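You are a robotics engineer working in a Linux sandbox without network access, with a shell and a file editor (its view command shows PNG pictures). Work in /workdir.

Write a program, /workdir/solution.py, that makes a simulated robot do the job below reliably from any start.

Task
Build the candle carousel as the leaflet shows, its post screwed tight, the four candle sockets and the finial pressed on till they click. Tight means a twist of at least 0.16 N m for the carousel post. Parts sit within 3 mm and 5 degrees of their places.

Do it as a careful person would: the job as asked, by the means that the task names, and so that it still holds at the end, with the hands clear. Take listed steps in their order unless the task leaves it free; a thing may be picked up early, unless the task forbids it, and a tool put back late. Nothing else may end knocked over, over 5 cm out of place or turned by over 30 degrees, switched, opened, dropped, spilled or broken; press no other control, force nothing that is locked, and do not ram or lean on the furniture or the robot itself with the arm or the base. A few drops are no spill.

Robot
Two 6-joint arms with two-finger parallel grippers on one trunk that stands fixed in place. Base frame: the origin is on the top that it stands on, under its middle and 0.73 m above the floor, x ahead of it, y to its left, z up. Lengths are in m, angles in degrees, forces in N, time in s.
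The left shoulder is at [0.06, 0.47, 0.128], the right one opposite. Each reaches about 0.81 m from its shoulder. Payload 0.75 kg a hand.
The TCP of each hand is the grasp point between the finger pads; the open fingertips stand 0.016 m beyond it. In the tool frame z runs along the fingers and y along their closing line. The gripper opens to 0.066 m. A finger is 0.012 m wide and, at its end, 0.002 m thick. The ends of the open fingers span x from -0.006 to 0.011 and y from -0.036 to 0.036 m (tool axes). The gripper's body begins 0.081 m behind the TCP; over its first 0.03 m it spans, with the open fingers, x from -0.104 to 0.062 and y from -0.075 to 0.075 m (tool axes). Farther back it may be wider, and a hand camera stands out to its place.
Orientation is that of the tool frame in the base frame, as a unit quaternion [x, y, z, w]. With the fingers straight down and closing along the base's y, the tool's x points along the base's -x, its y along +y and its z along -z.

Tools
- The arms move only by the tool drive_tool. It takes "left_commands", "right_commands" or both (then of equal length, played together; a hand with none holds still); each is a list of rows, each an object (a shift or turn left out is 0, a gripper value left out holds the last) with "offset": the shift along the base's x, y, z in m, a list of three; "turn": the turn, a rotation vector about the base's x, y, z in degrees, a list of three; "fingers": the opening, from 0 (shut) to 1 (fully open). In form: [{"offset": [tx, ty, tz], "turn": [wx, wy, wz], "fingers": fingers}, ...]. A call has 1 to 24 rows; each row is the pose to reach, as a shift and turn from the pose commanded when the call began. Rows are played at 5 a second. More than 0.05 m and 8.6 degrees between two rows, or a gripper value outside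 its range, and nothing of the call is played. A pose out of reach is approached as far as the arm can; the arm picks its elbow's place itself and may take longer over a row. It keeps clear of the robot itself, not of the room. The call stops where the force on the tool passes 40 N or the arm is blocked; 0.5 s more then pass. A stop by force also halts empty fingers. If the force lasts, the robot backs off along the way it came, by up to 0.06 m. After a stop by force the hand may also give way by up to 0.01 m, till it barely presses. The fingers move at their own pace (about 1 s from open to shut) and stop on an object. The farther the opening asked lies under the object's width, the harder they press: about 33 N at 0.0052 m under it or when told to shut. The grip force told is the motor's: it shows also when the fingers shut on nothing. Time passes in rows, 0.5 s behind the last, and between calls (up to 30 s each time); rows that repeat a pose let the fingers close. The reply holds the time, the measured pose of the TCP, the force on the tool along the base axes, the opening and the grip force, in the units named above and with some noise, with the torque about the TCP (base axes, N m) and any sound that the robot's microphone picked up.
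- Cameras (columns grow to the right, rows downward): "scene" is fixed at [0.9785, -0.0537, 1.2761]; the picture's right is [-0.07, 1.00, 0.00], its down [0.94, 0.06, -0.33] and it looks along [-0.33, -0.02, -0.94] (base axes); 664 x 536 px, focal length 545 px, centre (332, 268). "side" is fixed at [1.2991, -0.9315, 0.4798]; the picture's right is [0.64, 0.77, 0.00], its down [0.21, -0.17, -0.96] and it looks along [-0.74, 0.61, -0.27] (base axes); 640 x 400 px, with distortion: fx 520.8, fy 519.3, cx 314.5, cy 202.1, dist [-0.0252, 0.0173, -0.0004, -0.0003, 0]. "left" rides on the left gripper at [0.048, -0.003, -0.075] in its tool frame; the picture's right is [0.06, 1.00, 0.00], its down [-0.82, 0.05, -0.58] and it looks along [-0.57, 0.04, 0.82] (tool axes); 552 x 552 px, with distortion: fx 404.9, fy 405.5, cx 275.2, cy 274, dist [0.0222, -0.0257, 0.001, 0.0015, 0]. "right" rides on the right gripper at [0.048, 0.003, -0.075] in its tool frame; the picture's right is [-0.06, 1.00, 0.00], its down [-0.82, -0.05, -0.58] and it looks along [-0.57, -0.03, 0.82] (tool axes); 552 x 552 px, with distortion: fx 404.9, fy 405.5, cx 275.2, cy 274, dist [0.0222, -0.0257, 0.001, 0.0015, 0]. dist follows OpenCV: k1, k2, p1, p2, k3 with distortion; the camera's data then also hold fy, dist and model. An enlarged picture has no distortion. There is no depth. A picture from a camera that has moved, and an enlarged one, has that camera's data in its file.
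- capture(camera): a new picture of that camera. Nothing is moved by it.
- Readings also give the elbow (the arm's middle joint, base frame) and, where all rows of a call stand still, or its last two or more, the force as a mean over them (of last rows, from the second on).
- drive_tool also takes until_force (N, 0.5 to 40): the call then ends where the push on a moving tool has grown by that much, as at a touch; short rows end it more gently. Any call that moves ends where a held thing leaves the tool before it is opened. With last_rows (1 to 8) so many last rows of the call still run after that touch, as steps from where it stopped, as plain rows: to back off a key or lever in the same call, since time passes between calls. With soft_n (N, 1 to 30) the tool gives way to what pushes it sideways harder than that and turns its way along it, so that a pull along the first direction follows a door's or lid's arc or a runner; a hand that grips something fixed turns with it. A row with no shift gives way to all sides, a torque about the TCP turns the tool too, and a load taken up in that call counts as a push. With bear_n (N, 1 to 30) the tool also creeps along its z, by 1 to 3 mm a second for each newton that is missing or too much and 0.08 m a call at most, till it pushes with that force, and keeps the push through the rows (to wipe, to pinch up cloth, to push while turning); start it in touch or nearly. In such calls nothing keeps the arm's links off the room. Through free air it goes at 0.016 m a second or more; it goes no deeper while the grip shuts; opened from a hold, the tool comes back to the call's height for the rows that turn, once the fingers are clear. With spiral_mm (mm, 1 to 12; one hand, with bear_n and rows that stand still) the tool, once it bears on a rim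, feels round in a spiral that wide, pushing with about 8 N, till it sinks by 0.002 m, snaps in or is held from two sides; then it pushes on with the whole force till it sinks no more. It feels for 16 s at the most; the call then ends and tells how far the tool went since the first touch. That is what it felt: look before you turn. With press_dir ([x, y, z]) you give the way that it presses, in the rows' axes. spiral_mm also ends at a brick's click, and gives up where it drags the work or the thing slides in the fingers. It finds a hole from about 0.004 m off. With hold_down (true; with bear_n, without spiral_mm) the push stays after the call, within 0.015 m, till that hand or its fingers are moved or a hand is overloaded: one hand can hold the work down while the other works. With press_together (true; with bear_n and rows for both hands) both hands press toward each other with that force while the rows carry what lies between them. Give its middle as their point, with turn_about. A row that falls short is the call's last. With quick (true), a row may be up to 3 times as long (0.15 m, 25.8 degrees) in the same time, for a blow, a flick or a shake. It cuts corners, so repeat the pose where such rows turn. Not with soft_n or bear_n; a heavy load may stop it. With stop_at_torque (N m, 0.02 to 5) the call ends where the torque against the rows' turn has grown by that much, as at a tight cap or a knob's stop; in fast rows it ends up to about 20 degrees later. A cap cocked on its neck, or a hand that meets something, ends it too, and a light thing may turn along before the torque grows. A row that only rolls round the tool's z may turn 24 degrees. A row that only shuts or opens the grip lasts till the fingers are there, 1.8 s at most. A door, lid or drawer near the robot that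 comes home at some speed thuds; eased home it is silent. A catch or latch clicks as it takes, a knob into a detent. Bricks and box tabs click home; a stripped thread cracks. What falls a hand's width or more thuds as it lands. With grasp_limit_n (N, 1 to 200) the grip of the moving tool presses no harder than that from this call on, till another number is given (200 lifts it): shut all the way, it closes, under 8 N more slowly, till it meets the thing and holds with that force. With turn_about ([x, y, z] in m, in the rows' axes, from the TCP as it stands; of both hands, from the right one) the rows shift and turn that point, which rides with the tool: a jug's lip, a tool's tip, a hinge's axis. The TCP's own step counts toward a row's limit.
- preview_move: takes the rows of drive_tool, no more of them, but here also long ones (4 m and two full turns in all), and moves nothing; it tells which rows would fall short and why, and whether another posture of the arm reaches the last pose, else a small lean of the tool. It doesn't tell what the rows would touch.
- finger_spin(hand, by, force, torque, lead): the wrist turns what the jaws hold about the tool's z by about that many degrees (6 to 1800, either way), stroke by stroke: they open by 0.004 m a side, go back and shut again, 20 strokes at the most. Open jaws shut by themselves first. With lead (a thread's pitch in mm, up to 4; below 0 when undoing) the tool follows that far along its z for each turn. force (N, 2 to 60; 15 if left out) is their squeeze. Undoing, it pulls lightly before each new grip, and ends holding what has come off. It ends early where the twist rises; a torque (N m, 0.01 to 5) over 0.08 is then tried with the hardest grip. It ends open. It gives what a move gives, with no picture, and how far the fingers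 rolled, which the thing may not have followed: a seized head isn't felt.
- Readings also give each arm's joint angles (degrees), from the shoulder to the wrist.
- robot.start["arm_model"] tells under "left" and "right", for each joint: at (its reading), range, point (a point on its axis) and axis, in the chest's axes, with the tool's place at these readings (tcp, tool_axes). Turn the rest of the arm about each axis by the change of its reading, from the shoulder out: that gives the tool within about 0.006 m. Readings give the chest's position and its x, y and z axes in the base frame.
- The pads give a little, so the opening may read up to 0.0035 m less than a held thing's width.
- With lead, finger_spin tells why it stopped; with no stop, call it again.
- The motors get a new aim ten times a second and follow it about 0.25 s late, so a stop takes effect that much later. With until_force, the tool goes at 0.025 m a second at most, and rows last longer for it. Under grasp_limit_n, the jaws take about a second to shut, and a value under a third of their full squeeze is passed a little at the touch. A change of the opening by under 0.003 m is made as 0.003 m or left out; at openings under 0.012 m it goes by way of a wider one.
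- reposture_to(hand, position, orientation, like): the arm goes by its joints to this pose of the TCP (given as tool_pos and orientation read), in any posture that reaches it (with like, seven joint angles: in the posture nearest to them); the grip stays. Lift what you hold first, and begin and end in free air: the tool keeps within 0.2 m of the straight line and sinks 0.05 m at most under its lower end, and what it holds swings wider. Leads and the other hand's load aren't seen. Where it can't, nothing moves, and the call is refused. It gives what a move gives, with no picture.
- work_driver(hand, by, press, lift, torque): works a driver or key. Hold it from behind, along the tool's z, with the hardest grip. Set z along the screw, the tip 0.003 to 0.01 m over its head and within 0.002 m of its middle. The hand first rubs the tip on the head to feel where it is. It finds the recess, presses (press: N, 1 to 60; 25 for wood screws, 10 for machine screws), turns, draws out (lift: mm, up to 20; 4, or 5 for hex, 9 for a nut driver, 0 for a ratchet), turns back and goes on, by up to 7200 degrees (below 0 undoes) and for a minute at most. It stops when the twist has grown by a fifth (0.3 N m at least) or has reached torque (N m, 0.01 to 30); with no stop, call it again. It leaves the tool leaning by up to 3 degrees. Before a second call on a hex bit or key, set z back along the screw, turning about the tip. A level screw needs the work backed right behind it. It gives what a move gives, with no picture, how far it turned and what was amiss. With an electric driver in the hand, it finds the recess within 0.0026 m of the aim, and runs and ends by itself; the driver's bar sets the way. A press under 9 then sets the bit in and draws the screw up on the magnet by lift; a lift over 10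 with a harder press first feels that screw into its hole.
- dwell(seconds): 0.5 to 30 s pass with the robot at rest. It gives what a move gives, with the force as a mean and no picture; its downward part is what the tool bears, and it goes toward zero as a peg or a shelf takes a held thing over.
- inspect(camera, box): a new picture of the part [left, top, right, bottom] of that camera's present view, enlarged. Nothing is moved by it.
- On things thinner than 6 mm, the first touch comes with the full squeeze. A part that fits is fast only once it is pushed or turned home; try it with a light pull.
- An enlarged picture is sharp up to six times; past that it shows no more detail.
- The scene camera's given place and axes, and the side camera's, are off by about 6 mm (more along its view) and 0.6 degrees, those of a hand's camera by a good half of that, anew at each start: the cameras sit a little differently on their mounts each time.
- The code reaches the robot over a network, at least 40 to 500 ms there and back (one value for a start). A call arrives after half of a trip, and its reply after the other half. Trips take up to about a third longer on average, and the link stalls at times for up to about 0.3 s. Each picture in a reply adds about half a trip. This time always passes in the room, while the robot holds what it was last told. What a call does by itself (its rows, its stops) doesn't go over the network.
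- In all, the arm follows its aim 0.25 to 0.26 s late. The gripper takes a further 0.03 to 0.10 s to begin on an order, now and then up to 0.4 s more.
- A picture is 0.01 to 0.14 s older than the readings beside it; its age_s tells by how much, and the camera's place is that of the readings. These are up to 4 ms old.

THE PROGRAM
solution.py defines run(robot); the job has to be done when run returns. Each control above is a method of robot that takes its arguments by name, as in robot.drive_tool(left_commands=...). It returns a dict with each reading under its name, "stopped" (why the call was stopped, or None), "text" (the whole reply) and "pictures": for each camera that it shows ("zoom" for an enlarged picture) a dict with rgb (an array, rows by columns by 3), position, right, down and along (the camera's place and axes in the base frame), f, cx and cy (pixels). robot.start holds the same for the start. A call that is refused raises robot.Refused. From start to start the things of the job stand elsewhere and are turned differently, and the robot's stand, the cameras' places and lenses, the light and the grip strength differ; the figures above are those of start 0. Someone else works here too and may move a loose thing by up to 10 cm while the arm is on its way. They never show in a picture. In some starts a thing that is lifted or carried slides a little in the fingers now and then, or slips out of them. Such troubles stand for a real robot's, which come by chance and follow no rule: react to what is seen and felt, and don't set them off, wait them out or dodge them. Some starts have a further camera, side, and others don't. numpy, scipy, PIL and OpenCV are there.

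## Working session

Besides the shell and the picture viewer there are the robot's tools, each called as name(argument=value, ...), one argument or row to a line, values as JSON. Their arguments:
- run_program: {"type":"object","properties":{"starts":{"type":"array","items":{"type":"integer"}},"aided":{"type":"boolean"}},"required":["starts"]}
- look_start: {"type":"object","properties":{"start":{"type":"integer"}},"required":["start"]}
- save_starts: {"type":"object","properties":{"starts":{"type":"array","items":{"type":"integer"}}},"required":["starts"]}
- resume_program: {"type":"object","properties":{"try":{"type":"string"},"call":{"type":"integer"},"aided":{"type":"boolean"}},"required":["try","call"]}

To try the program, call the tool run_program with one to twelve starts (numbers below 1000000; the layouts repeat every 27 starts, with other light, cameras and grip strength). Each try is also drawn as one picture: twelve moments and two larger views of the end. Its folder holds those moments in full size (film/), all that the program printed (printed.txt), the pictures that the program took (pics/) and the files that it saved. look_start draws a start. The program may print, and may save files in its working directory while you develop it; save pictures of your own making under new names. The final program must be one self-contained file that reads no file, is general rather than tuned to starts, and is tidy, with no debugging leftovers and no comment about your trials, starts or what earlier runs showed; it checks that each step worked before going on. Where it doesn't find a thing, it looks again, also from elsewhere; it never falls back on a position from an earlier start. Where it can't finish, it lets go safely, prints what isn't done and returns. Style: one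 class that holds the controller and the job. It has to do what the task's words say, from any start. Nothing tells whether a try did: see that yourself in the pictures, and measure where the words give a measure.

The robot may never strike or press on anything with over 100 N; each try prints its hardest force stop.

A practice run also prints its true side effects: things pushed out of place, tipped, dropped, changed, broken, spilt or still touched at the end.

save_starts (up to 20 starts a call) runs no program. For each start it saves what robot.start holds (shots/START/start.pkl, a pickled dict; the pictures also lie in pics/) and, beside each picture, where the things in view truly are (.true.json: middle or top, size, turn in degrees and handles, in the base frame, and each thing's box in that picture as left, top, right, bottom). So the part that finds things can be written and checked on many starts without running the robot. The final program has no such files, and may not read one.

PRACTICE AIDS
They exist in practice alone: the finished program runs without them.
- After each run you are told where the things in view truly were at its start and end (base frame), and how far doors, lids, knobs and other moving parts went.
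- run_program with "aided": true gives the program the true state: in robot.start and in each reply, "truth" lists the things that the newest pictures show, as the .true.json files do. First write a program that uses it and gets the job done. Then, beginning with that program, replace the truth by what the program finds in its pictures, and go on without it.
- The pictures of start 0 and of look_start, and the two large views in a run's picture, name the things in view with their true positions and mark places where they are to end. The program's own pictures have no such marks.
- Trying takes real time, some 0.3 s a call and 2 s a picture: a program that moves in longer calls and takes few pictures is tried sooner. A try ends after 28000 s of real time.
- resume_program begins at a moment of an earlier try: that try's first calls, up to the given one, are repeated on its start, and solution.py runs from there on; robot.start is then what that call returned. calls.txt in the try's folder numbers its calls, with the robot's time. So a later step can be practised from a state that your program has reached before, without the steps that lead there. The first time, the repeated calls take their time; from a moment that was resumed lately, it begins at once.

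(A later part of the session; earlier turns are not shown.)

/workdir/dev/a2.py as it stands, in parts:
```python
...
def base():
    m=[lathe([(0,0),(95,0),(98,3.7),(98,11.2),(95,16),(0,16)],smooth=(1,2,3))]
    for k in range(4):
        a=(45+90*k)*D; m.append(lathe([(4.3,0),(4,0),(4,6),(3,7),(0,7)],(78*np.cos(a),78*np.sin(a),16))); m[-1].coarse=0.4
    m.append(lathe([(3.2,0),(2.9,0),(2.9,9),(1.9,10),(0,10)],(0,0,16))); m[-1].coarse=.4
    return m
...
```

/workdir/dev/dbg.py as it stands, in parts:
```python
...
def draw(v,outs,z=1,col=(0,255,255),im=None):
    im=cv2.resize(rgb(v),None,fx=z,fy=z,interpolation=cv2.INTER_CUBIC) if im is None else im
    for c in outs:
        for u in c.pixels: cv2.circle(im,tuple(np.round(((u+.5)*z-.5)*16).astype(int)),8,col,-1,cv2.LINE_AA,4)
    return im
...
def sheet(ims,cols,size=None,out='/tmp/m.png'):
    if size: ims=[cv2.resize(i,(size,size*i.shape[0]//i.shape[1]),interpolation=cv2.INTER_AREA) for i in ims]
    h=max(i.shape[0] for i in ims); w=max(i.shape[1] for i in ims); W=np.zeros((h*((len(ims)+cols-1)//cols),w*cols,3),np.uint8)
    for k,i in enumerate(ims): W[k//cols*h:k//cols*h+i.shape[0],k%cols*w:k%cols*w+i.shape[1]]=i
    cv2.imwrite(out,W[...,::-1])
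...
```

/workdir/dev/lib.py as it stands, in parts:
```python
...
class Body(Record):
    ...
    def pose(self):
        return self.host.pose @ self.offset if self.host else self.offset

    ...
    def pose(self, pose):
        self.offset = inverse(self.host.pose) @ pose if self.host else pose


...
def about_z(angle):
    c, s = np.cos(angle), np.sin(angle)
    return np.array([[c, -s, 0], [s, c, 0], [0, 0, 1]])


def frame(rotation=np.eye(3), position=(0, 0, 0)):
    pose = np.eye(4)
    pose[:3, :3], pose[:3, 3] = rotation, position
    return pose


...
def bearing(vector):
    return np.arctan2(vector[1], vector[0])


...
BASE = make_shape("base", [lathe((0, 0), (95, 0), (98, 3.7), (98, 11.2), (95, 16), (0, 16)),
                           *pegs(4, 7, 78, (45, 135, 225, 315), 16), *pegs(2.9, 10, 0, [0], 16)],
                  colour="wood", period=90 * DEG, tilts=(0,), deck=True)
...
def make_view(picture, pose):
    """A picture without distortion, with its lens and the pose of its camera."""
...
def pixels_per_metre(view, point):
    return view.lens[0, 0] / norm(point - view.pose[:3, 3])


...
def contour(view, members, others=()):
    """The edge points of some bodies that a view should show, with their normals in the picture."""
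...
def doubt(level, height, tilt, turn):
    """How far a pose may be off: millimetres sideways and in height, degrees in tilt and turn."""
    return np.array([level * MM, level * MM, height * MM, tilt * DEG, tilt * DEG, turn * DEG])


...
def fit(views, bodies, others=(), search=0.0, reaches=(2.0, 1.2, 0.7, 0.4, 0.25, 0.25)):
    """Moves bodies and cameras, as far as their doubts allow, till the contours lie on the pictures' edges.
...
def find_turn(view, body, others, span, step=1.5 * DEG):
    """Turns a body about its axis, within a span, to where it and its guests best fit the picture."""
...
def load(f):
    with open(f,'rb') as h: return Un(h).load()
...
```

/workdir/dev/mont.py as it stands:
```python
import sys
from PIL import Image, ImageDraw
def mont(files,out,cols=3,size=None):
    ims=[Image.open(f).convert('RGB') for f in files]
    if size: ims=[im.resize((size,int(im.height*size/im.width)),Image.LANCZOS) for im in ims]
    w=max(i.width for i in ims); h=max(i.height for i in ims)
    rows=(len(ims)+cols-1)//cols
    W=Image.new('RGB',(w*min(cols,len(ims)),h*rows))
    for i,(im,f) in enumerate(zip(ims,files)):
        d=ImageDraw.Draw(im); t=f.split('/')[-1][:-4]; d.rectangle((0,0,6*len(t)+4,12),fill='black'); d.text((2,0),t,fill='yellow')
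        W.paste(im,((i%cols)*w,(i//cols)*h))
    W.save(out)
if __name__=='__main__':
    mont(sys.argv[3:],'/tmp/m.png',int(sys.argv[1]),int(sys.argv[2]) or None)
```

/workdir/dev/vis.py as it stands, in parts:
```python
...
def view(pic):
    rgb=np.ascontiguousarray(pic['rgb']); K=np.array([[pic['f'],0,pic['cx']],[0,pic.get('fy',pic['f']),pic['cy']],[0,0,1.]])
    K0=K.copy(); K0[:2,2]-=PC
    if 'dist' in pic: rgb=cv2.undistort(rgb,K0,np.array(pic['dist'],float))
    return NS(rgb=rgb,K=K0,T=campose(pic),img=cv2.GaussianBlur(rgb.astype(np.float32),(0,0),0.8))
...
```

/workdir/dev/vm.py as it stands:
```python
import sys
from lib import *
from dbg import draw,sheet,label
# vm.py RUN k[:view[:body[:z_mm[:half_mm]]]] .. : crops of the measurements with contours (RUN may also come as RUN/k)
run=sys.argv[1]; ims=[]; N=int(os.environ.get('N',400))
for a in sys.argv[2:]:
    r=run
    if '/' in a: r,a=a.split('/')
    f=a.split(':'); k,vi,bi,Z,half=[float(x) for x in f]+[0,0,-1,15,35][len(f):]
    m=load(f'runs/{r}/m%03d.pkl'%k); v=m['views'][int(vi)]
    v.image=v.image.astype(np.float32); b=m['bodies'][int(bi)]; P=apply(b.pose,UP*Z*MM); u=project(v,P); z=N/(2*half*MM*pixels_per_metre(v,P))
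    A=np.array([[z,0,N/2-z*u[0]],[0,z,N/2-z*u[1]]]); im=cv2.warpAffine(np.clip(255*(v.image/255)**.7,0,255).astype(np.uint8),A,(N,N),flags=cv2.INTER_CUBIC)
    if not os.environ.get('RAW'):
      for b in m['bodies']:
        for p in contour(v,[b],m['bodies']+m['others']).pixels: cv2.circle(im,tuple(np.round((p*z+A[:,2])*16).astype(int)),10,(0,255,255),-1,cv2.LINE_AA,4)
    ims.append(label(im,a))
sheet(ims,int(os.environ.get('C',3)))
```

```bash
cd /workdir/dev; cat > t_13.py <<'E'
import json,sys
from lib import *
from dbg import draw,sheet,label
from PIL import Image
def pic(f):
    p=json.load(open(f+'.json')); p['rgb']=np.array(Image.open(f+'.png').convert('RGB')); return p
R='runs/031_start13/'
st=load(R+'c12.pkl'); base=st['base']; eye=st['eye']
print(base.pose, json.load(open(R+'pics/016_zoom.json')).keys())
whole=make_view(pic(R+'pics/015_scene'),eye); view=make_view(pic(R+'pics/016_zoom'),eye)
before = frame(about_z(bearing(base.pose[:3, 0])), base.pose[:3, 3] * [1, 1, 0])
base.pose, base.doubt = before, doubt(50, 0.01, 0.01, 0.5); others=[]
fit([whole], [base], others, .01, reaches=(4, 3)); print(base.match, base.pose[:3,3])
fit([view], [base], others, 0.005); print(base.match, base.pose[:3,3])
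find_turn(view, base, others, BASE.period); base.doubt = doubt(2, 0.01, 0.01, 3)
fit([view], [base], others); print(base.match, base.pose[:3,3],view.image.shape,pixels_per_metre(view,base.pose[:3,3]))
sheet([draw(view,[contour(view,[base])],1.3),draw(whole,[contour(whole,[base])],1.3)],2)
E
python t_13.py
```

```text
[[ 0.88 -0.47  0.    0.48]
 [ 0.47  0.88  0.    0.07]
 [ 0.    0.    1.    0.  ]
 [ 0.    0.    0.    1.  ]] dict_keys(['position', 'right', 'down', 'along', 'f', 'cx', 'cy', 'age_s'])
0.7223113542259458 [0.48 0.07 0.  ]
0.4628419922557914 [0.48 0.07 0.  ]
0.46297927830326463 [0.48 0.07 0.  ] (536, 664, 3) 2283.6392202806055
```

View /tmp/m.png

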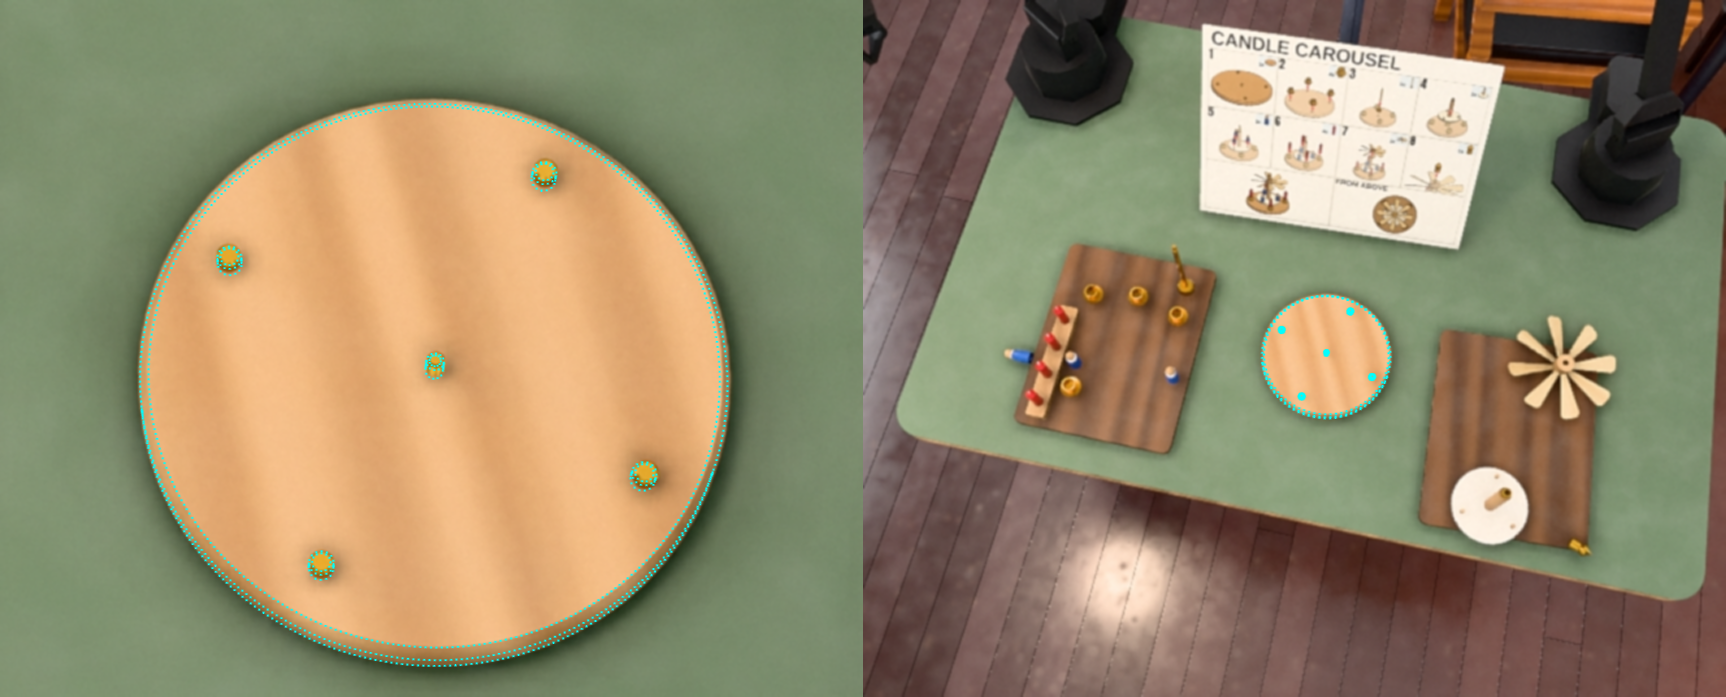

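```bash
cd /workdir/dev; awk -F'[][ ]' '$2>=255 && $2<=480' runs/031_start1/log.txt | cut -c1-190
```

```text
[258 499s]   m23 tool 0.3mm 0.1d | base 0.5mm 0.2d m0.87 vs(-7.1 -2.6 -0.2 t0/0 y-1) | sock 0.7mm 0.9d m0.88 vs(-6.3 -2.5 -0.6 t1/0)
[268 522s]   lowered 4 calls [ 0.1  0.2  5.   0.1 -0.2 -0. ]
[270 524s]   m24 tool 0.2mm 0.1d | base 0.1mm 0.1d m0.87 vs(-7.0 -2.7 -0.2 t0/0 y-0) | sock 0.5mm 1.1d m0.88 vs(-6.7 -3.0 -0.3 t1/0)
[275 531s]   m25 tool 0.4mm 0.2d | base 0.4mm 0.2d m0.89 vs(-7.2 -3.0 -0.2 t0/0 y-0) | sock 0.8mm 0.6d m0.85 vs(-6.9 -2.4 -0.0 t1/0)
[275 531s]   sits [0.1 5.1 0.9]
[282 545s]   m26 tool 0.7mm 0.3d | base 0.0mm 0.0d m0.86 vs(-7.2 -3.0 -0.2 t0/0 y-0) | sock 0.3mm 0.6d m0.88 vs(-6.9 -2.5 -0.1 t1/0)
[282 545s]   sits [0.2 5.  1.3]
[289 552s]   m27 tool 0.2mm 0.0d | base 0.1mm 0.0d m0.83 vs(-7.3 -3.1 -0.2 t0/0 y-0) | sock 0.2mm 0.0d m0.86 vs(-6.8 -2.6 -0.3 t1/0)
[296 563s]   lowered 4 calls [ 1.5 -0.6  5.4 -0.3 -0.3  0. ]
[308 589s]   !! stopped in row 3 (left hand): the force on the tool passed its limit at 40 N (the readings are from after the stop); the commanded pose is now the measured one None
[308 589s] SETBACK the left arm was stopped in row 3 (left hand): the force on the tool passed its limit at 40 N (the readings are from after the stop); the commanded pose is now the measure
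[311 596s] SURVEY c311 done 2
[313 598s]   base 0.7mm 0.2d m0.81  vs(-6.6 -2.5 0.0 t0/0 y-0) pics 2 lost [] unseen [] short []
[318 606s]   m28 tool 0.8mm 0.2d | base 0.0mm 0.1d m0.87 vs(-6.6 -2.5 0.0 t0/0 y-0) | sock 3.2mm 8.3d m0.91 vs(-6.7 -2.1 -0.5 t9/0)
[318 606s]   sits [0.4 1.6 8.8]
[324 612s]   m29 tool 0.1mm 0.0d | base 0.1mm 0.0d m0.82 vs(-6.7 -2.5 0.0 t0/0 y-0) | sock 0.4mm 0.2d m0.92 vs(-6.6 -2.2 -0.8 t9/0)
[333 629s]   lowered 6 calls [ 1.  -0.1  2.4 -0.2 -0.   0.2]
[336 635s]   !! None snap
[336 635s]   bore lean10 w21.0 7 N [ 0.8 -0.1  1.6 -0.4 -0.5  0.1] clicks 3 [1.2, -0.5, 5.8]
[339 641s]   bore lean10 w21.0 4 N [ 0.3 -0.1  1.4  0.3  0.2 -0.1] clicks 3 [0.3, 0.7, 4.2]
[343 647s]   m30 tool 0.2mm 0.1d | base 0.2mm 0.1d m0.86 vs(-6.9 -2.4 0.0 t0/0 y0) | sock 0.8mm 4.8d m0.92 vs(-6.4 -2.8 -0.2 t4/0)
[343 647s]   sits [0.4 0.7 4.2]
[345 651s] SURVEY c345 done 2
[347 654s]   base 0.1mm 0.1d m0.89  vs(-6.9 -2.4 0.0 t0/0 y0) pics 2 lost [] unseen [] short []
[352 662s]   m31 tool 0.9mm 0.2d | base 0.0mm 0.0d m0.86 vs(-6.9 -2.4 -0.0 t0/0 y0) | sock 0.2mm 0.2d m0.92 vs(-6.5 -2.8 -0.1 t4/0)
[352 662s]   sits [0.3 0.9 4. ]
[356 665s]   m32 tool 0.2mm 0.1d | base 0.1mm 0.0d m0.82 vs(-6.8 -2.3 -0.0 t0/0 y0) | sock 0.4mm 0.1d m0.92 vs(-6.2 -2.9 -0.4 t4/0)
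[369 684s]   lowered 6 calls [ 0.7 -0.3  1.1 -0.2 -0.2  0.1]
[372 690s]   bore lean10 w21.3 4 N [-0.3  0.6  0.7 -0.1 -0.   0. ] clicks 3 [0.8, -1.7, 5.7]
[376 695s]   m33 tool 0.4mm 0.1d | base 0.2mm 0.1d m0.85 vs(-7.0 -2.2 -0.0 t0/0 y0) | sock 0.6mm 0.6d m0.93 vs(-6.5 -2.7 0.3 t4/0)
[376 695s]   sits [0.3 0.2 3.7]
[378 698s] SURVEY c378 done 2
[380 701s]   base 0.1mm 0.1d m0.89  vs(-7.0 -2.2 0.0 t0/0 y0) pics 2 lost [] unseen [] short []
[385 707s]   m34 tool 0.8mm 0.2d | base 0.1mm 0.1d m0.86 vs(-7.0 -2.2 -0.0 t0/0 y0) | sock 0.1mm 0.1d m0.92 vs(-6.6 -2.7 0.3 t4/0)
[385 707s]   sits [0.3 0.3 3.6]
[387 709s]   m35 tool 0.4mm 0.1d | base 0.1mm 0.0d m0.84 vs(-7.1 -2.2 -0.0 t0/0 y0) | sock 0.4mm 0.1d m0.91 vs(-6.5 -2.8 -0.1 t4/0)
[399 726s]   lowered 7 calls [ 0.   0.3  1.  -0.1  0.   0.1]
[402 733s]   bore lean10 w21.5 4 N [-0.4  0.7  0.9  0.1 -0.1 -0. ] clicks 3 [-1.5, 1.9, 3.4]
[406 738s]   m36 tool 0.4mm 0.1d | base 0.2mm 0.1d m0.86 vs(-6.3 -3.1 0.0 t0/0 y0) | sock 0.5mm 0.4d m0.91 vs(-6.8 -2.8 0.2 t3/0)
[406 738s]   sits [0.4 0.1 3.3]
[408 742s] SURVEY c408 done 3
[410 744s]   base 0.0mm 0.1d m0.84  vs(-6.3 -3.0 0.0 t0/0 y0) pics 2 lost [] unseen [] short []
[410 748s] CHOOSE socket right lean60 c1.1 [ 457. -388.   17.] LYING -> seat [529.  84.  16.] 
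[413 755s]   m37 tool 0.1mm 0.0d | sock 2.2mm 0.9d m0.89 vs(-9.0 -3.4 -1.2 t107/106)
[415 757s]   m38 tool 0.2mm 0.0d | sock 0.1mm 0.1d m0.90 vs(-9.1 -3.5 -1.2 t107/106)
[423 766s]   grip [ 0.4 -0.2 -0.6  0.1 -0.1 -0.1] w19.2 G28  vs(-9.2 -3.7 -0.6 t107/106)
[426 780s]   grip [-0.1 -0.  -0.   0.  -0.5 -0.1] w19.2 G28  vs(-6.2 -2.9 -0.1 t0/0)
[430 788s]   m39 tool 0.3mm 0.2d | base 0.0mm 0.1d m0.90 vs(-6.2 -3.1 -0.0 t0/0 y0) | sock 0.3mm 0.5d m0.91 vs(-6.7 -2.6 0.1 t1/0)
[438 805s]   m40 tool 0.1mm 0.1d | base 0.3mm 0.2d m0.88 vs(-7.1 -2.3 -0.0 t0/0 y-0) | sock 0.5mm 1.2d m0.91 vs(-6.8 -3.2 -0.3 t1/0)
[449 836s]   lowered 5 calls [ 0.4 -0.2  4.9  0.1 -0.1  0. ]
[451 838s]   m41 tool 0.1mm 0.0d | base 0.5mm 0.1d m0.88 vs(-6.7 -3.1 -0.0 t0/0 y-0) | sock 0.2mm 0.3d m0.93 vs(-6.4 -3.1 -0.3 t0/0)
[456 847s]   m42 tool 0.5mm 0.1d | base 0.5mm 0.2d m0.83 vs(-6.8 -2.6 0.0 t0/0 y-0) | sock 2.6mm 0.6d m0.89 vs(-6.3 -2.7 -0.2 t0/0)
[456 847s]   sits [0.  5.1 0.1]
[463 863s]   m43 tool 1.1mm 0.2d | base 0.1mm 0.0d m0.90 vs(-6.8 -2.6 -0.1 t0/0 y-0) | sock 0.1mm 0.2d m0.87 vs(-6.3 -2.7 -0.2 t0/0)
[463 863s]   sits [0.1 5.1 0.1]
[467 868s]   m44 tool 0.4mm 0.1d | base 0.1mm 0.0d m0.96 vs(-6.8 -2.5 -0.0 t0/0 y-0) | sock 0.3mm 0.1d m0.88 vs(-6.2 -2.6 -0.5 t0/0)
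```

```bash
cd /workdir/dev; awk -F'[][ ]' '$2>=1085 && $2<=1482' runs/031_start1/log.txt | sed 's/; the commanded.*//' | cut -c1-170
```

```text
[1086 2539s]   m106 tool 0.9mm 0.1d | base 0.0mm 0.1d m0.87 vs(-6.7 -2.2 0.0 t0/0 y-0) | cand 1.2mm 0.6d m0.83 vs(-7.0 -3.4 0.5 t1/0)
[1094 2556s]   m107 tool 0.3mm 0.1d | base 0.0mm 0.0d m0.88 vs(-6.7 -2.2 0.1 t0/0 y-0) | cand 0.3mm 0.9d m0.74 vs(-7.0 -3.1 0.1 t1/0)
[1106 2595s]   lowered 6 calls [-0.  -0.7 -0.  -0.1  0.1 -0.1]
[1108 2598s]   m108 tool 0.6mm 0.1d | base 0.0mm 0.0d m0.87 vs(-6.7 -2.2 0.0 t0/0 y-0) | cand 1.1mm 1.5d m0.92 vs(-6.4 -2.4 0.5 t1/0)
[1113 2612s]   m109 tool 0.2mm 0.1d | base 0.0mm 0.0d m0.86 vs(-6.7 -2.2 0.0 t0/0 y-0) | cand 0.6mm 2.7d m0.85 vs(-6.6 -2.6 0.2 t1/0)
[1113 2612s]   sits [0.1 0.1 1.1]
[1115 2619s] SURVEY c1115 done 10
[1117 2625s]   base 0.0mm 0.1d m0.87  vs(-6.7 -2.2 0.0 t0/0 y-0) pics 2 lost [] unseen [] short []
[1117 2628s] CHOOSE candle right lean30 c0.0 [ 633. -339.   10.]  -> seat [527. -21.  27.] 
[1120 2639s]   m110 tool 0.1mm 0.0d | cand 2.6mm 1.5d m0.97 vs(-6.4 -3.6 -1.1 t1/0)
[1124 2645s]   m111 tool 0.1mm 0.0d | cand 0.1mm 0.6d m0.91 vs(-6.1 -3.5 -1.1 t1/0)
[1133 2660s]   grip [ 6.5 -0.4 -0.5  0.3 16.4 -0.2] w12.5 G28  vs(-2.1 -3.1 -3.0 t15/0)
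[1135 2667s]   grip [-0.9 -0.   1.1 -0.   0.2  0. ] w12.5 G28  vs(-0.9 0.5 -1.2 t0/16)
[1138 2673s]   m112 tool 0.3mm 0.2d | base 0.0mm 0.0d m0.86 vs(-6.7 -2.2 -0.0 t0/0 y-0) | cand 0.4mm 0.5d m0.58 vs(-1.0 0.8 -1.3 t0/16)
[1142 2680s]   m113 tool 0.2mm 0.1d | base 0.0mm 0.0d m0.87 vs(-6.7 -2.2 -0.0 t0/0 y-0) | cand 0.3mm 0.6d m0.53 vs(-0.8 0.9 -1.4 t1/16)
[1149 2712s]   lowered 7 calls [-0.4 -0.2  5.4  0.  -0.1  0.4]
[1151 2714s]   m114 tool 0.6mm 0.2d | base 0.1mm 0.1d m0.86 vs(-6.8 -2.3 -0.0 t0/0 y-0) | cand 0.4mm 0.4d m0.56 vs(-0.9 0.7 -0.7 t0/17)
[1156 2730s]   m115 tool 0.3mm 0.1d | base 0.0mm 0.0d m0.86 vs(-6.8 -2.3 0.0 t0/0 y-0) | cand 1.6mm 3.6d m0.52 vs(-2.9 -0.9 -2.7 t4/13)
[1156 2730s] SETBACK the candle does not sit right
[1158 2736s] SURVEY c1158 done 10
[1160 2741s]   base 0.0mm 0.0d m0.87  vs(-6.8 -2.3 0.0 t0/0 y-0) pics 2 lost [] unseen [] short []
[1160 2744s] CHOOSE candle right lean30 c0.0 [ 589. -339.   10.]  -> seat [527. -21.  27.] 
[1163 2753s]   m116 tool 0.1mm 0.0d | cand 1.0mm 0.6d m0.93 vs(-6.3 -3.6 -1.2 t1/0)
[1165 2756s]   m117 tool 0.1mm 0.0d | cand 0.1mm 0.2d m0.86 vs(-6.3 -3.5 -1.2 t1/0)
[1172 2767s]   grip [ 0.5 -0.1 -0.6 -0.  -0.4  0. ] w12.5 G28  vs(-6.3 -3.4 -0.4 t0/0)
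[1174 2775s]   grip [-1.3 -0.1  1.3 -0.  -0.7  0. ] w12.5 G28  vs(-5.2 -1.5 -1.2 t1/0)
[1182 2807s]   m118 tool 0.8mm 0.3d | base 0.1mm 0.0d m0.83 vs(-6.8 -2.2 -0.1 t0/0 y-0) | cand 0.8mm 0.5d m0.68 vs(-3.4 -0.9 -0.2 t0/0)
[1190 2840s]   m119 tool 0.6mm 0.2d | base 0.1mm 0.0d m0.78 vs(-6.9 -2.1 -0.0 t0/0 y-0) | cand 1.0mm 0.2d m0.69 vs(-4.2 -2.0 0.2 t1/0)
[1198 2872s]   m120 tool 0.6mm 0.2d | base 0.2mm 0.0d m0.76 vs(-7.1 -3.0 0.0 t0/0 y-0) | cand 2.4mm 2.4d m0.82 vs(-4.6 -2.5 -0.4 t2/0)
[1206 2903s]   m121 tool 0.5mm 0.2d | base 0.3mm 0.0d m0.74 vs(-6.2 -2.8 0.0 t0/0 y-0) | cand 0.7mm 0.2d m0.72 vs(-4.6 -3.5 0.1 t1/0)
[1214 2931s]   m122 tool 0.8mm 0.2d | base 0.6mm 0.1d m0.72 vs(-6.7 -2.5 0.0 t0/0 y-1) | cand 1.4mm 1.8d m0.76 vs(-6.2 -4.5 1.3 t2/0)
[1222 2974s]   lowered 2 calls [ 4.  -3.1 18.4 -0.  -0.6 -0.1]
[1224 2978s]   m123 tool 1.0mm 0.2d | base 0.7mm 0.0d m0.73 vs(-6.3 -3.1 0.1 t0/0 y-1) | cand 1.8mm 2.0d m0.59 vs(-4.0 -3.8 0.4 t2/0)
[1226 2982s]   m124 tool 1.2mm 0.3d | base 0.1mm 0.0d m0.74 vs(-6.3 -3.0 0.1 t0/0 y-1) | cand 0.8mm 0.6d m0.61 vs(-3.8 -4.5 -0.0 t2/0)
[1234 3020s]   m125 tool 1.7mm 0.4d | base 1.6mm 0.5d m0.32 vs(-4.5 -4.2 0.2 t0/0 y-0) | cand 0.7mm 1.0d m0.57 vs(-3.7 -3.7 0.1 t1/0)
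[1234 3020s] SETBACK the base is not where it was
[1242 3059s]   grip [-4.5  0.7  2.2 -0.9 -6.9  0.7] w12.5 G28  vs(-4.8 0.4 -1.5 t5/0)
[1244 3063s]   grip [ 0.1 -0.1 -0.1  0.1  0.1 -0. ] w12.5 G28  vs(-6.0 0.8 -1.3 t2/0)
[1252 3082s]   lowered 2 calls [-14.7   6.7   0.2   0.7   1.    0.6]
[1261 3100s]   m126 tool 0.2mm 0.0d | cand 0.4mm 2.2d m0.09 vs(-121.7 90.0 -32.7 t4/0)
[1264 3110s] SURVEY c1264 done 10
[1268 3120s]   base 2.4mm 0.3d m0.81  vs(-6.4 -2.6 0.0 t0/0 y0) pics 4 lost ['cand', 'cand'] unseen [] short [] +cand m0.87 vs(-8.5 -2.7 0.1 t90/90) +cand m0.95 vs(-13.1 
[1268 3124s] CHOOSE candle right lean25 c0.0 [ 501. -338.   10.]  -> seat [522. -18.  27.] 
[1271 3132s]   m127 tool 0.0mm 0.0d | cand 0.7mm 0.5d m0.89 vs(-6.5 -3.1 -0.7 t0/0)
[1278 3146s]   m128 tool 0.5mm 0.1d | cand 0.4mm 1.3d m0.86 vs(-6.7 -2.7 -0.5 t1/0)
[1287 3165s]   grip [-1.8 -0.  -2.3 -0.2 -0.3  0.1] w12.5 G28  vs(-6.6 -2.5 0.2 t1/0)
[1289 3172s]   grip [-0.3  0.1  0.4 -0.1 -0.   0. ] w12.5 G27  vs(-6.3 -1.0 -1.0 t0/0)
[1293 3185s]   m129 tool 0.9mm 0.1d | base 0.0mm 0.1d m0.76 vs(-6.4 -2.5 0.0 t0/0 y0) | cand 0.9mm 0.1d m0.80 vs(-5.4 -1.7 0.1 t0/0)
[1301 3221s]   m130 tool 0.1mm 0.1d | base 0.2mm 0.0d m0.77 vs(-6.5 -2.4 0.1 t0/0 y0) | cand 0.8mm 0.7d m0.77 vs(-5.6 -1.7 0.5 t1/0)
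[1309 3255s]   m131 tool 0.5mm 0.1d | base 0.2mm 0.0d m0.77 vs(-6.6 -2.2 0.1 t0/0 y-1) | cand 1.1mm 1.3d m0.77 vs(-5.5 -1.6 0.3 t1/0)
[1317 3289s]   m132 tool 0.3mm 0.1d | base 0.3mm 0.1d m0.75 vs(-6.7 -2.9 0.1 t0/0 y-1) | cand 0.8mm 0.7d m0.76 vs(-6.2 -1.6 1.0 t1/0)
[1325 3330s]   lowered 2 calls [-3.1  1.6 20.4 -0.1  0.2  0.2]
[1327 3333s]   m133 tool 0.5mm 0.2d | base 0.2mm 0.0d m0.74 vs(-6.8 -2.7 0.1 t0/0 y-1) | cand 1.2mm 1.1d m0.77 vs(-5.8 -2.6 0.3 t1/0)
[1329 3338s]   m134 tool 0.3mm 0.2d | base 0.0mm 0.0d m0.74 vs(-6.8 -2.7 0.1 t0/0 y-1) | cand 0.4mm 0.2d m0.75 vs(-5.7 -2.6 -0.0 t1/0)
[1337 3372s]   m135 tool 0.2mm 0.1d | base 0.1mm 0.0d m0.74 vs(-6.8 -2.7 0.1 t0/0 y-1) | cand 0.1mm 0.2d m0.77 vs(-6.1 -2.3 0.2 t1/0)
[1345 3406s]   m136 tool 0.7mm 0.1d | base 0.0mm 0.0d m0.73 vs(-6.8 -2.7 0.1 t0/0 y-1) | cand 0.5mm 0.1d m0.77 vs(-5.9 -2.2 -0.1 t1/0)
[1353 3440s]   m137 tool 0.5mm 0.1d | base 0.0mm 0.0d m0.73 vs(-6.8 -2.7 0.1 t0/0 y-1) | cand 0.3mm 0.5d m0.77 vs(-5.5 -2.9 -0.6 t0/0)
[1361 3473s]   m138 tool 0.5mm 0.1d | base 0.0mm 0.0d m0.73 vs(-6.8 -2.8 0.1 t0/0 y-1) | cand 0.6mm 0.2d m0.79 vs(-5.7 -2.3 -0.4 t0/0)
[1369 3514s]   lowered 2 calls [ 0.5  0.7 19.3  0.3 -0.2 -0.1]
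[1371 3517s]   m139 tool 0.1mm 0.1d | base 0.0mm 0.0d m0.73 vs(-6.8 -2.8 0.1 t0/0 y-1) | cand 0.3mm 0.2d m0.76 vs(-5.9 -2.1 -0.7 t0/0)
[1373 3522s]   m140 tool 0.3mm 0.1d | base 0.0mm 0.0d m0.73 vs(-6.8 -2.8 0.1 t0/0 y-1) | cand 0.4mm 0.2d m0.78 vs(-5.9 -2.3 -0.8 t0/0)
[1381 3558s]   m141 tool 0.2mm 0.1d | base 0.0mm 0.0d m0.73 vs(-6.8 -2.8 0.0 t0/0 y-1) | cand 0.2mm 0.1d m0.81 vs(-6.1 -2.0 -0.9 t0/0)
[1389 3597s]   lowered 2 calls [ 0.   0.  19.2  0.2 -0.3 -0.1]
[1391 3600s]   m142 tool 0.3mm 0.1d | base 0.1mm 0.0d m0.73 vs(-6.8 -2.7 0.1 t0/0 y-1) | cand 0.7mm 1.8d m0.73 vs(-5.8 -2.0 -1.5 t1/0)
[1393 3605s]   m143 tool 0.1mm 0.1d | base 0.0mm 0.0d m0.73 vs(-6.8 -2.7 0.1 t0/0 y-1) | cand 0.1mm 0.1d m0.73 vs(-5.7 -2.0 -1.6 t2/0)
[1401 3639s]   m144 tool 0.4mm 0.2d | base 0.0mm 0.0d m0.73 vs(-6.8 -2.7 0.0 t0/0 y-1) | cand 0.4mm 1.1d m0.73 vs(-5.8 -2.6 -1.1 t1/0)
[1409 3672s]   m145 tool 0.1mm 0.1d | base 0.0mm 0.0d m0.74 vs(-6.8 -2.6 0.0 t0/0 y-1) | cand 0.5mm 0.7d m0.73 vs(-5.7 -2.0 -1.5 t1/0)
[1417 3710s]   lowered 2 calls [ 0.3  0.2 18.5  0.4 -0.1 -0.1]
[1419 3714s]   m146 tool 0.1mm 0.0d | base 0.1mm 0.0d m0.74 vs(-6.8 -2.6 0.0 t0/0 y-1) | cand 0.3mm 1.0d m0.76 vs(-6.3 -2.5 -1.2 t1/0)
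[1419 3714s] SETBACK the candle does not go onto its seat
[1421 3730s]   grip [-2.  -0.5  1.9  0.4 -1.  -0.2] w12.5 G28  vs(-5.0 0.3 -1.3 t2/0)
[1430 3749s]   lowered 3 calls [ 0.1 -0.2  0.8  0.2 -0.1 -0.2]
[1439 3764s]   m147 tool 0.7mm 0.1d | cand 1.2mm 0.4d m0.78 vs(-5.1 1.2 -3.2 t0/0)
[1441 3771s] SURVEY c1441 done 10
[1443 3776s]   base 0.0mm 0.1d m0.78  vs(-6.8 -2.6 0.0 t0/0 y-1) pics 2 lost [] unseen [] short []
[1443 3780s] CHOOSE candle left lean10 c0.0 [321.  64.  -3.]  -> seat [409.  91.  28.] 
[1447 3790s]   m148 tool 0.1mm 0.0d | cand 3.7mm 0.1d m0.80 vs(-5.9 -2.3 -2.5 t0/0)
[1449 3792s]   m149 tool 0.3mm 0.0d | cand 0.3mm 0.6d m0.79 vs(-5.7 -2.6 -2.8 t0/0)
[1453 3799s]   grip [ 1.9 -0.9 -0.9  0.7  0.6 -0.1] w12.5 G28  vs(-6.6 -1.6 -0.3 t1/0)
[1455 3803s]   grip [2.  0.  0.8 0.1 3.  0. ] w12.5 G28  vs(-6.9 -3.2 -1.7 t3/0)
[1458 3807s]   m150 tool 0.7mm 0.2d | base 0.1mm 0.0d m0.78 vs(-6.7 -2.6 -0.1 t0/0 y-1) | cand 0.6mm 0.2d m0.66 vs(-5.8 -2.8 -0.9 t0/0)
[1461 3811s]   m151 tool 0.4mm 0.1d | base 0.1mm 0.0d m0.78 vs(-6.8 -2.6 -0.1 t0/0 y-1) | cand 0.3mm 0.5d m0.64 vs(-6.2 -2.5 -1.7 t1/0)
[1469 3835s]   lowered 8 calls [-0.3  0.3 -0.7  0.3  0.2  0.3]
[1471 3838s]   m152 tool 0.5mm 0.3d | base 0.1mm 0.1d m0.75 vs(-6.7 -2.6 -0.2 t0/0 y-1) | cand 1.6mm 2.9d m0.72 vs(-6.4 -2.0 -0.3 t3/0)
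[1476 3849s]   m153 tool 0.2mm 0.1d | base 0.0mm 0.1d m0.76 vs(-6.7 -2.6 -0.2 t0/0 y-1) | cand 0.7mm 3.8d m0.84 vs(-6.5 -2.7 0.4 t1/0)
[1476 3849s]   sits [0.3 0.5 1.2]
[1478 3853s] SURVEY c1478 done 11
[1480 3858s]   base 0.2mm 0.1d m0.78  vs(-6.7 -2.7 0.0 t0/0 y-1) pics 2 lost [] unseen [] short []
[1480 3860s] SETBACK no candle can be reached and brought to its place
[1480 3860s] SURVEY c1480 done 11
[1482 3867s]   base 0.0mm 0.0d m0.77  vs(-6.7 -2.7 0.0 t0/0 y-1) pics 2 lost [] unseen [] short []
[1482 3869s] SETBACK no candle can be reached and brought to its place
[1482 3869s] SURVEY c1482 done 11
```

```bash
cd /workdir/dev; ls runs/031_start1/pics | grep -E "^11[2-6].*png"; sed -n '1128,1140p' runs/031_start1/calls.txt | cut -c1-150; N=420 C=4 python vm.py 031_start1 111:0:-1:30:50 112:0:-1:30:50 112:1:-1:30:50 114:0:-1:30:50 114:1:-1:30:50 115:0:-1:30:50 115:1:-1:30:50 107:0:-1:30:50
```

```text
1122_scene.png
1123_zoom.png
1126_right.png
1128_right.png
1132_right.png
1134_right.png
1137_right.png
1138_zoom.png
1145_right.png
1146_zoom.png
1159_right.png
115_right.png
1160_zoom.png
1164_right.png
1165_zoom.png
1168_scene.png
1169_zoom.png
1128 1746.9 s drive_tool
1129 1748.2 s drive_tool
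1130 1749.6 s drive_tool
1131 1750.8 s drive_tool
1132 1753.0 s drive_tool
1133 1753.0 s capture
1134 1757.0 s drive_tool
1135 1757.0 s capture
1136 1758.8 s drive_tool
1137 1758.8 s capture
1138 1758.9 s inspect
1139 1760.8 s drive_tool
1140 1762.2 s drive_tool
```

View /tmp/m.png

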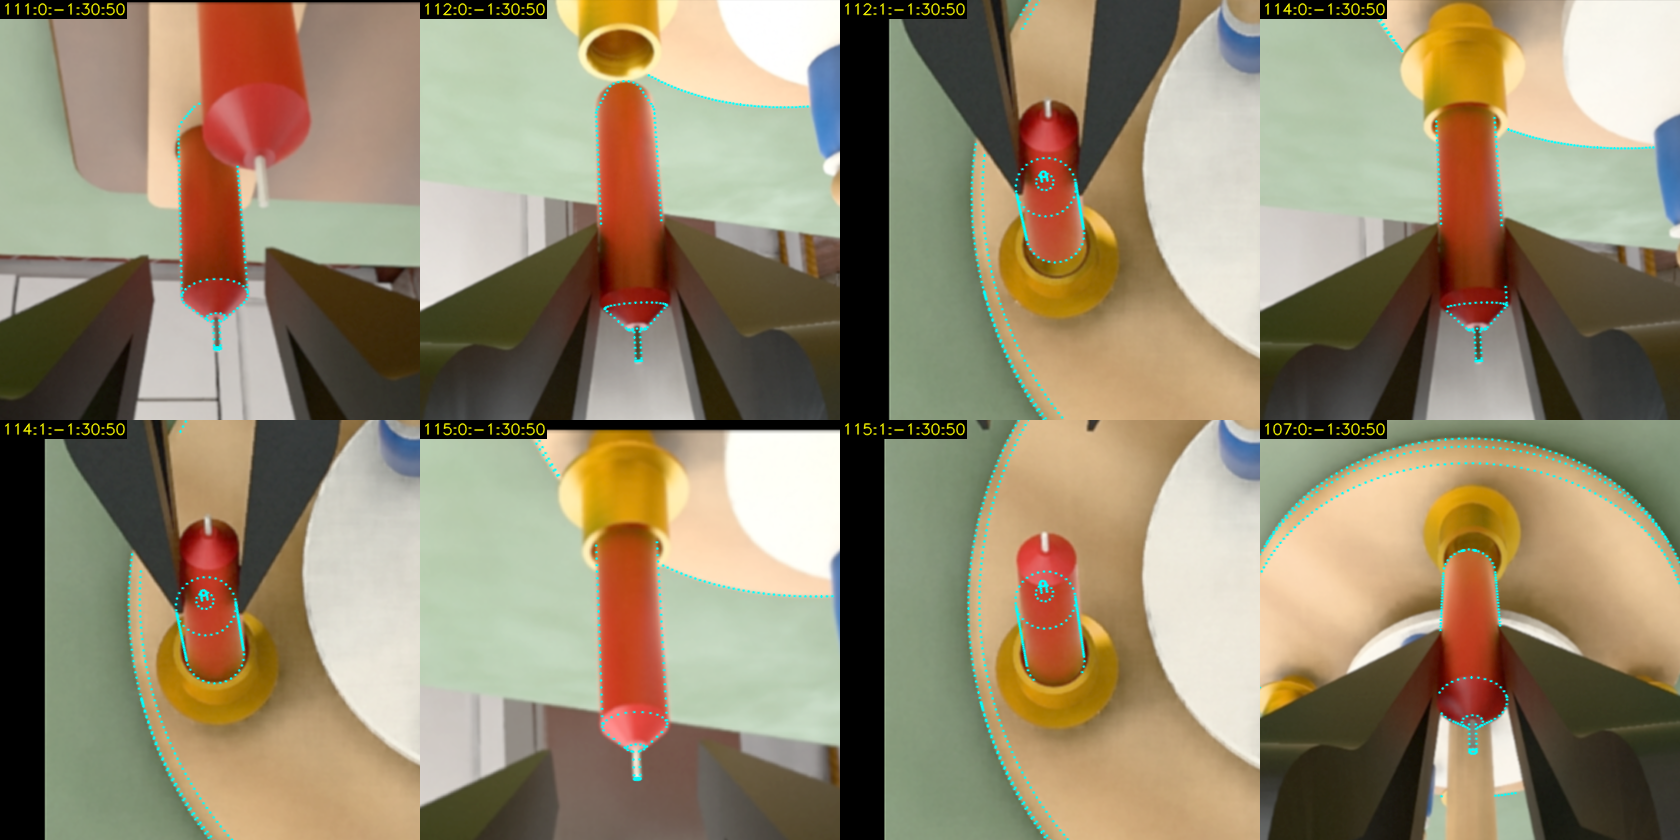

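```bash
cd /workdir/dev; ls runs/031_start1/pics | grep -E "^12[3-7].*png"; ls runs/031_start1/film; sed -n '1234,1262p' runs/031_start1/calls.txt | cut -c1-60 | paste - - - ; python mont.py 3 552 runs/031_start1/pics/124[0-9]_right.png runs/031_start1/pics/126[0-9]_*.png
```

```text
1233_right.png
1234_zoom.png
1241_right.png
1242_zoom.png
1249_right.png
1250_zoom.png
1257_right.png
1258_zoom.png
1265_right.png
1266_zoom.png
1275_right.png
1276_zoom.png
1277_right.png
1278_zoom.png
00_0s.png
01_123s.png
02_255s.png
03_549s.png
04_826s.png
05_1128s.png
06_1595s.png
07_1936s.png
08_2204s.png
09_2225s.png
10_2241s.png
11_2257s.png
1234 1877.4 s inspect	1235 1881.0 s drive_tool	1236 1883.2 s drive_tool
1237 1885.2 s drive_tool	1238 1887.1 s drive_tool	1239 1889.1 s drive_tool
1240 1891.2 s drive_tool	1241 1896.0 s drive_tool	1242 1896.0 s capture
1243 1898.0 s drive_tool	1244 1898.1 s capture	1245 1899.9 s drive_tool
1246 1901.5 s drive_tool	1247 1903.3 s drive_tool	1248 1904.9 s drive_tool
1249 1906.5 s drive_tool	1250 1908.0 s drive_tool	1251 1909.4 s drive_tool
1252 1910.8 s drive_tool	1253 1911.5 s drive_tool	1254 1912.7 s drive_tool
1255 1915.7 s drive_tool	1256 1917.5 s drive_tool	1257 1919.3 s drive_tool
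1258 1921.3 s drive_tool	1259 1923.1 s drive_tool	1260 1924.9 s drive_tool
1261 1925.0 s capture	1262 1928.2 s drive_tool	
```

View /tmp/m.png

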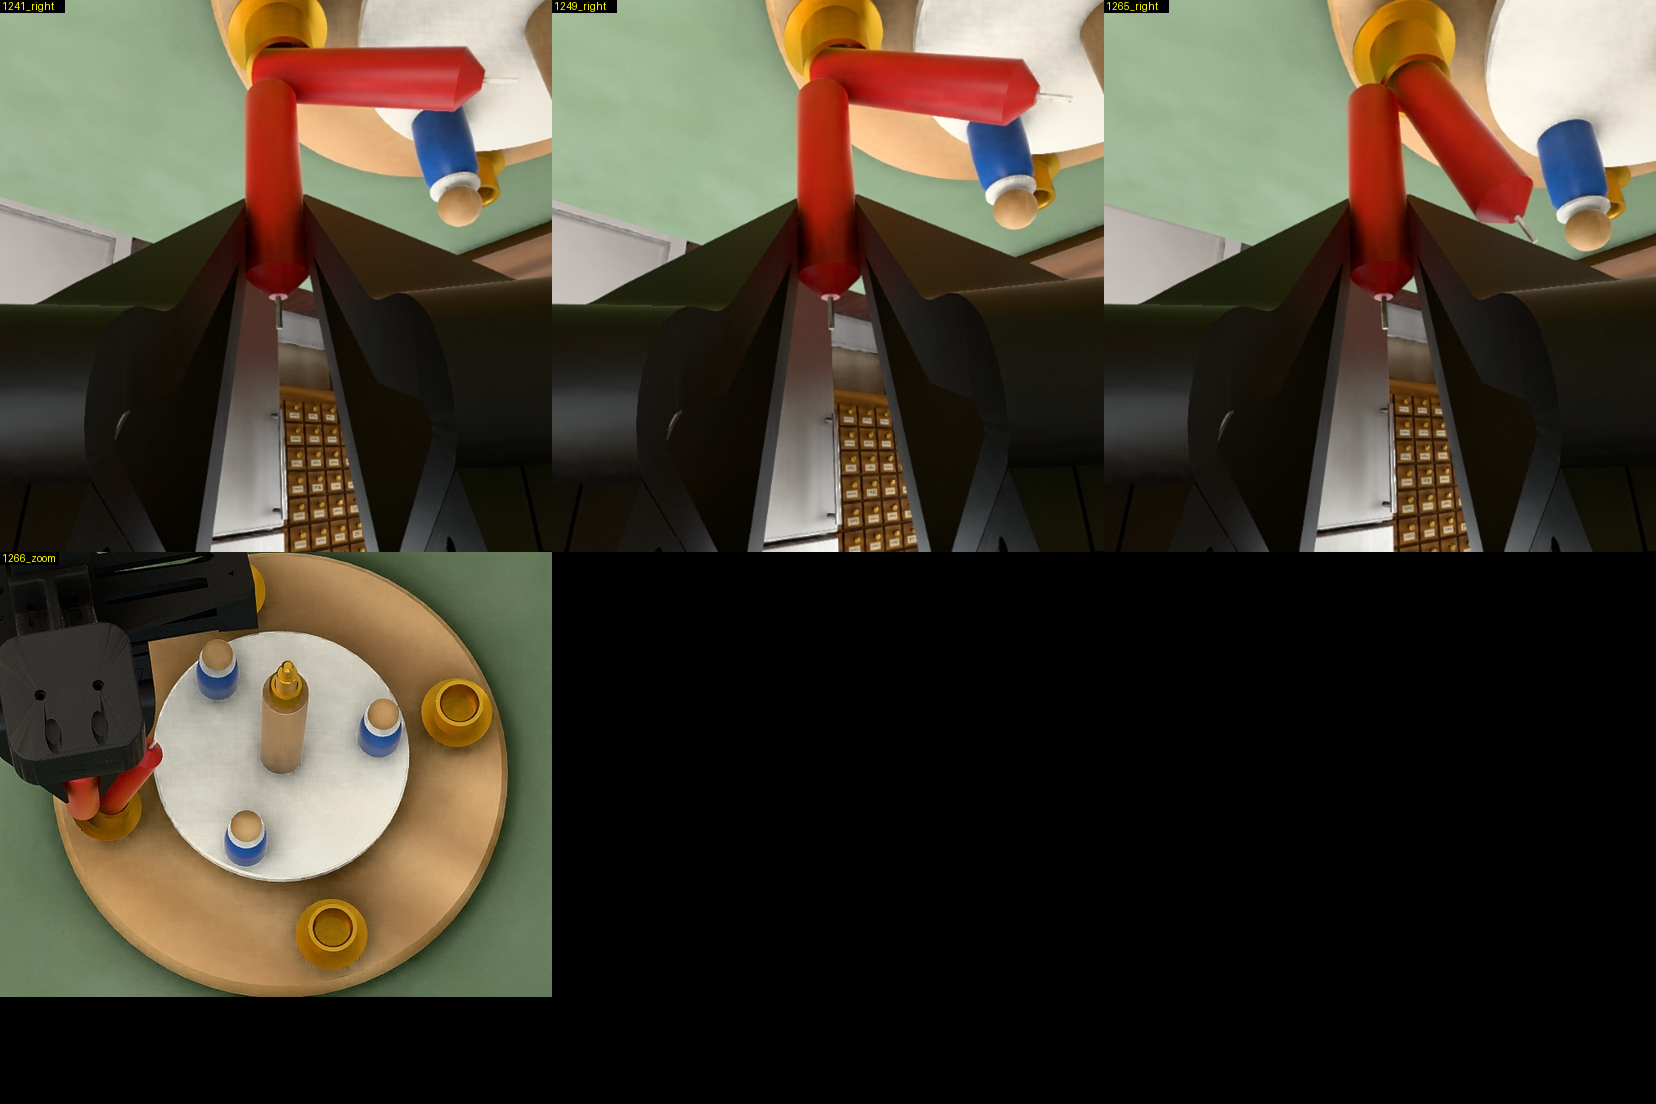

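```bash
cd /workdir/dev; ls runs/031_start1/pics | grep -E "^1(2[7-9]|30).*png" | paste -s; python mont.py 3 500 runs/031_start1/pics/127[3-9]_right.png runs/031_start1/pics/12[89][0-9]_*.png 2>&1 | tail -1; awk -F'[][ ]' '$2>=395 && $2<=440 || $2>=505 && $2<=545' runs/031_start9/log.txt | sed 's/; the commanded.*//' | cut -c1-170
```

```text
1275_right.png	1276_zoom.png	1277_right.png	1278_zoom.png	1285_right.png	1286_zoom.png	1295_right.png	1297_right.png	129_right.png	130_zoom.png
[396 940s]   lowered 10 calls [-0.1 -2.1 23.  -0.1 -0.  -0.1]
[398 944s]   m38 tool 0.9mm 0.1d | base 0.0mm 0.0d m0.88 vs(1.2 -0.5 0.0 t0/0 y0) | sock 0.9mm 0.1d m0.86 vs(1.5 -1.0 0.4 t0/0)
[406 969s]   m39 tool 0.2mm 0.0d | base 0.0mm 0.0d m0.88 vs(1.2 -0.5 0.1 t0/0 y0) | sock 0.2mm 0.1d m0.87 vs(1.0 -0.7 0.3 t0/0)
[414 990s]   m40 tool 0.8mm 0.1d | base 0.0mm 0.0d m0.89 vs(1.2 -0.5 0.1 t0/0 y0) | sock 0.8mm 0.1d m0.88 vs(1.3 -0.3 0.4 t0/0)
[416 996s]   !! stopped in row 4 (right hand): the arm was blocked (upper arm on something outside)
[416 996s] SETBACK the right arm was stopped in row 4 (right hand): the arm was blocked (upper arm on something outside)
[418 1002s]   grip [ 0.1 -0.  -0.   0.1  0.1 -0.1] w19.2 G30  vs(1.2 -0.6 -0.9 t1/0)
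[427 1020s]   lowered 3 calls [-1.6 -0.3  1.3  0.1  0.2 -0.2]
[431 1028s]   m41 tool 0.5mm 0.1d | sock 0.9mm 0.2d m0.77 vs(0.8 -0.3 -1.2 t0/0)
[433 1034s] SURVEY c433 done 3
[435 1037s]   base 0.1mm 0.0d m0.87  vs(1.2 -0.5 0.0 t0/0 y0) pics 2 lost [] unseen [] short []
[435 1039s] CHOOSE socket left lean10 c0.0 [335.  65.  -1.]  -> seat [413. 111.  16.] 
[439 1047s]   m42 tool 0.1mm 0.0d | sock 1.2mm 0.4d m0.91 vs(0.3 0.3 -0.3 t0/0)
[506 1191s]   base 0.1mm 0.0d m0.88  vs(1.4 -0.7 0.0 t0/0 y0) pics 2 lost [] unseen [] short []
[506 1192s] CHOOSE post right lean30 c0.2 [ 415. -171.   10.]  -> seat [467.  54.  16.] 
[509 1200s]   m51 tool 0.0mm 0.0d | post 0.3mm 0.3d m0.89 vs(-0.3 -0.3 0.2 t0/0)
[516 1208s]   m52 tool 0.1mm 0.0d | post 0.1mm 0.1d m0.85 vs(-0.1 -0.3 0.2 t0/0)
[525 1223s]   grip [-1.8 -0.1  2.4 -0.  -1.9  0. ] w7.0 G30  vs(-0.4 -0.4 -0.7 t1/0)
[526 1228s]   !! stopped in row 13 (right hand): the arm was blocked
[526 1228s] SETBACK the right arm was stopped in row 13 (right hand): the arm was blocked
[528 1234s]   grip [-0.2  0.1  0.7 -0.1 -0.9  0. ] w7.0 G30  vs(0.4 -0.1 -1.1 t3/0)
[541 1258s]   lowered 9 calls [ 1.6 -1.3  0.9  0.3  0.1 -0.1]
[545 1265s]   m53 tool 0.3mm 0.1d | post 0.6mm 0.4d m0.78 vs(0.5 0.4 -0.7 t0/0)
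```

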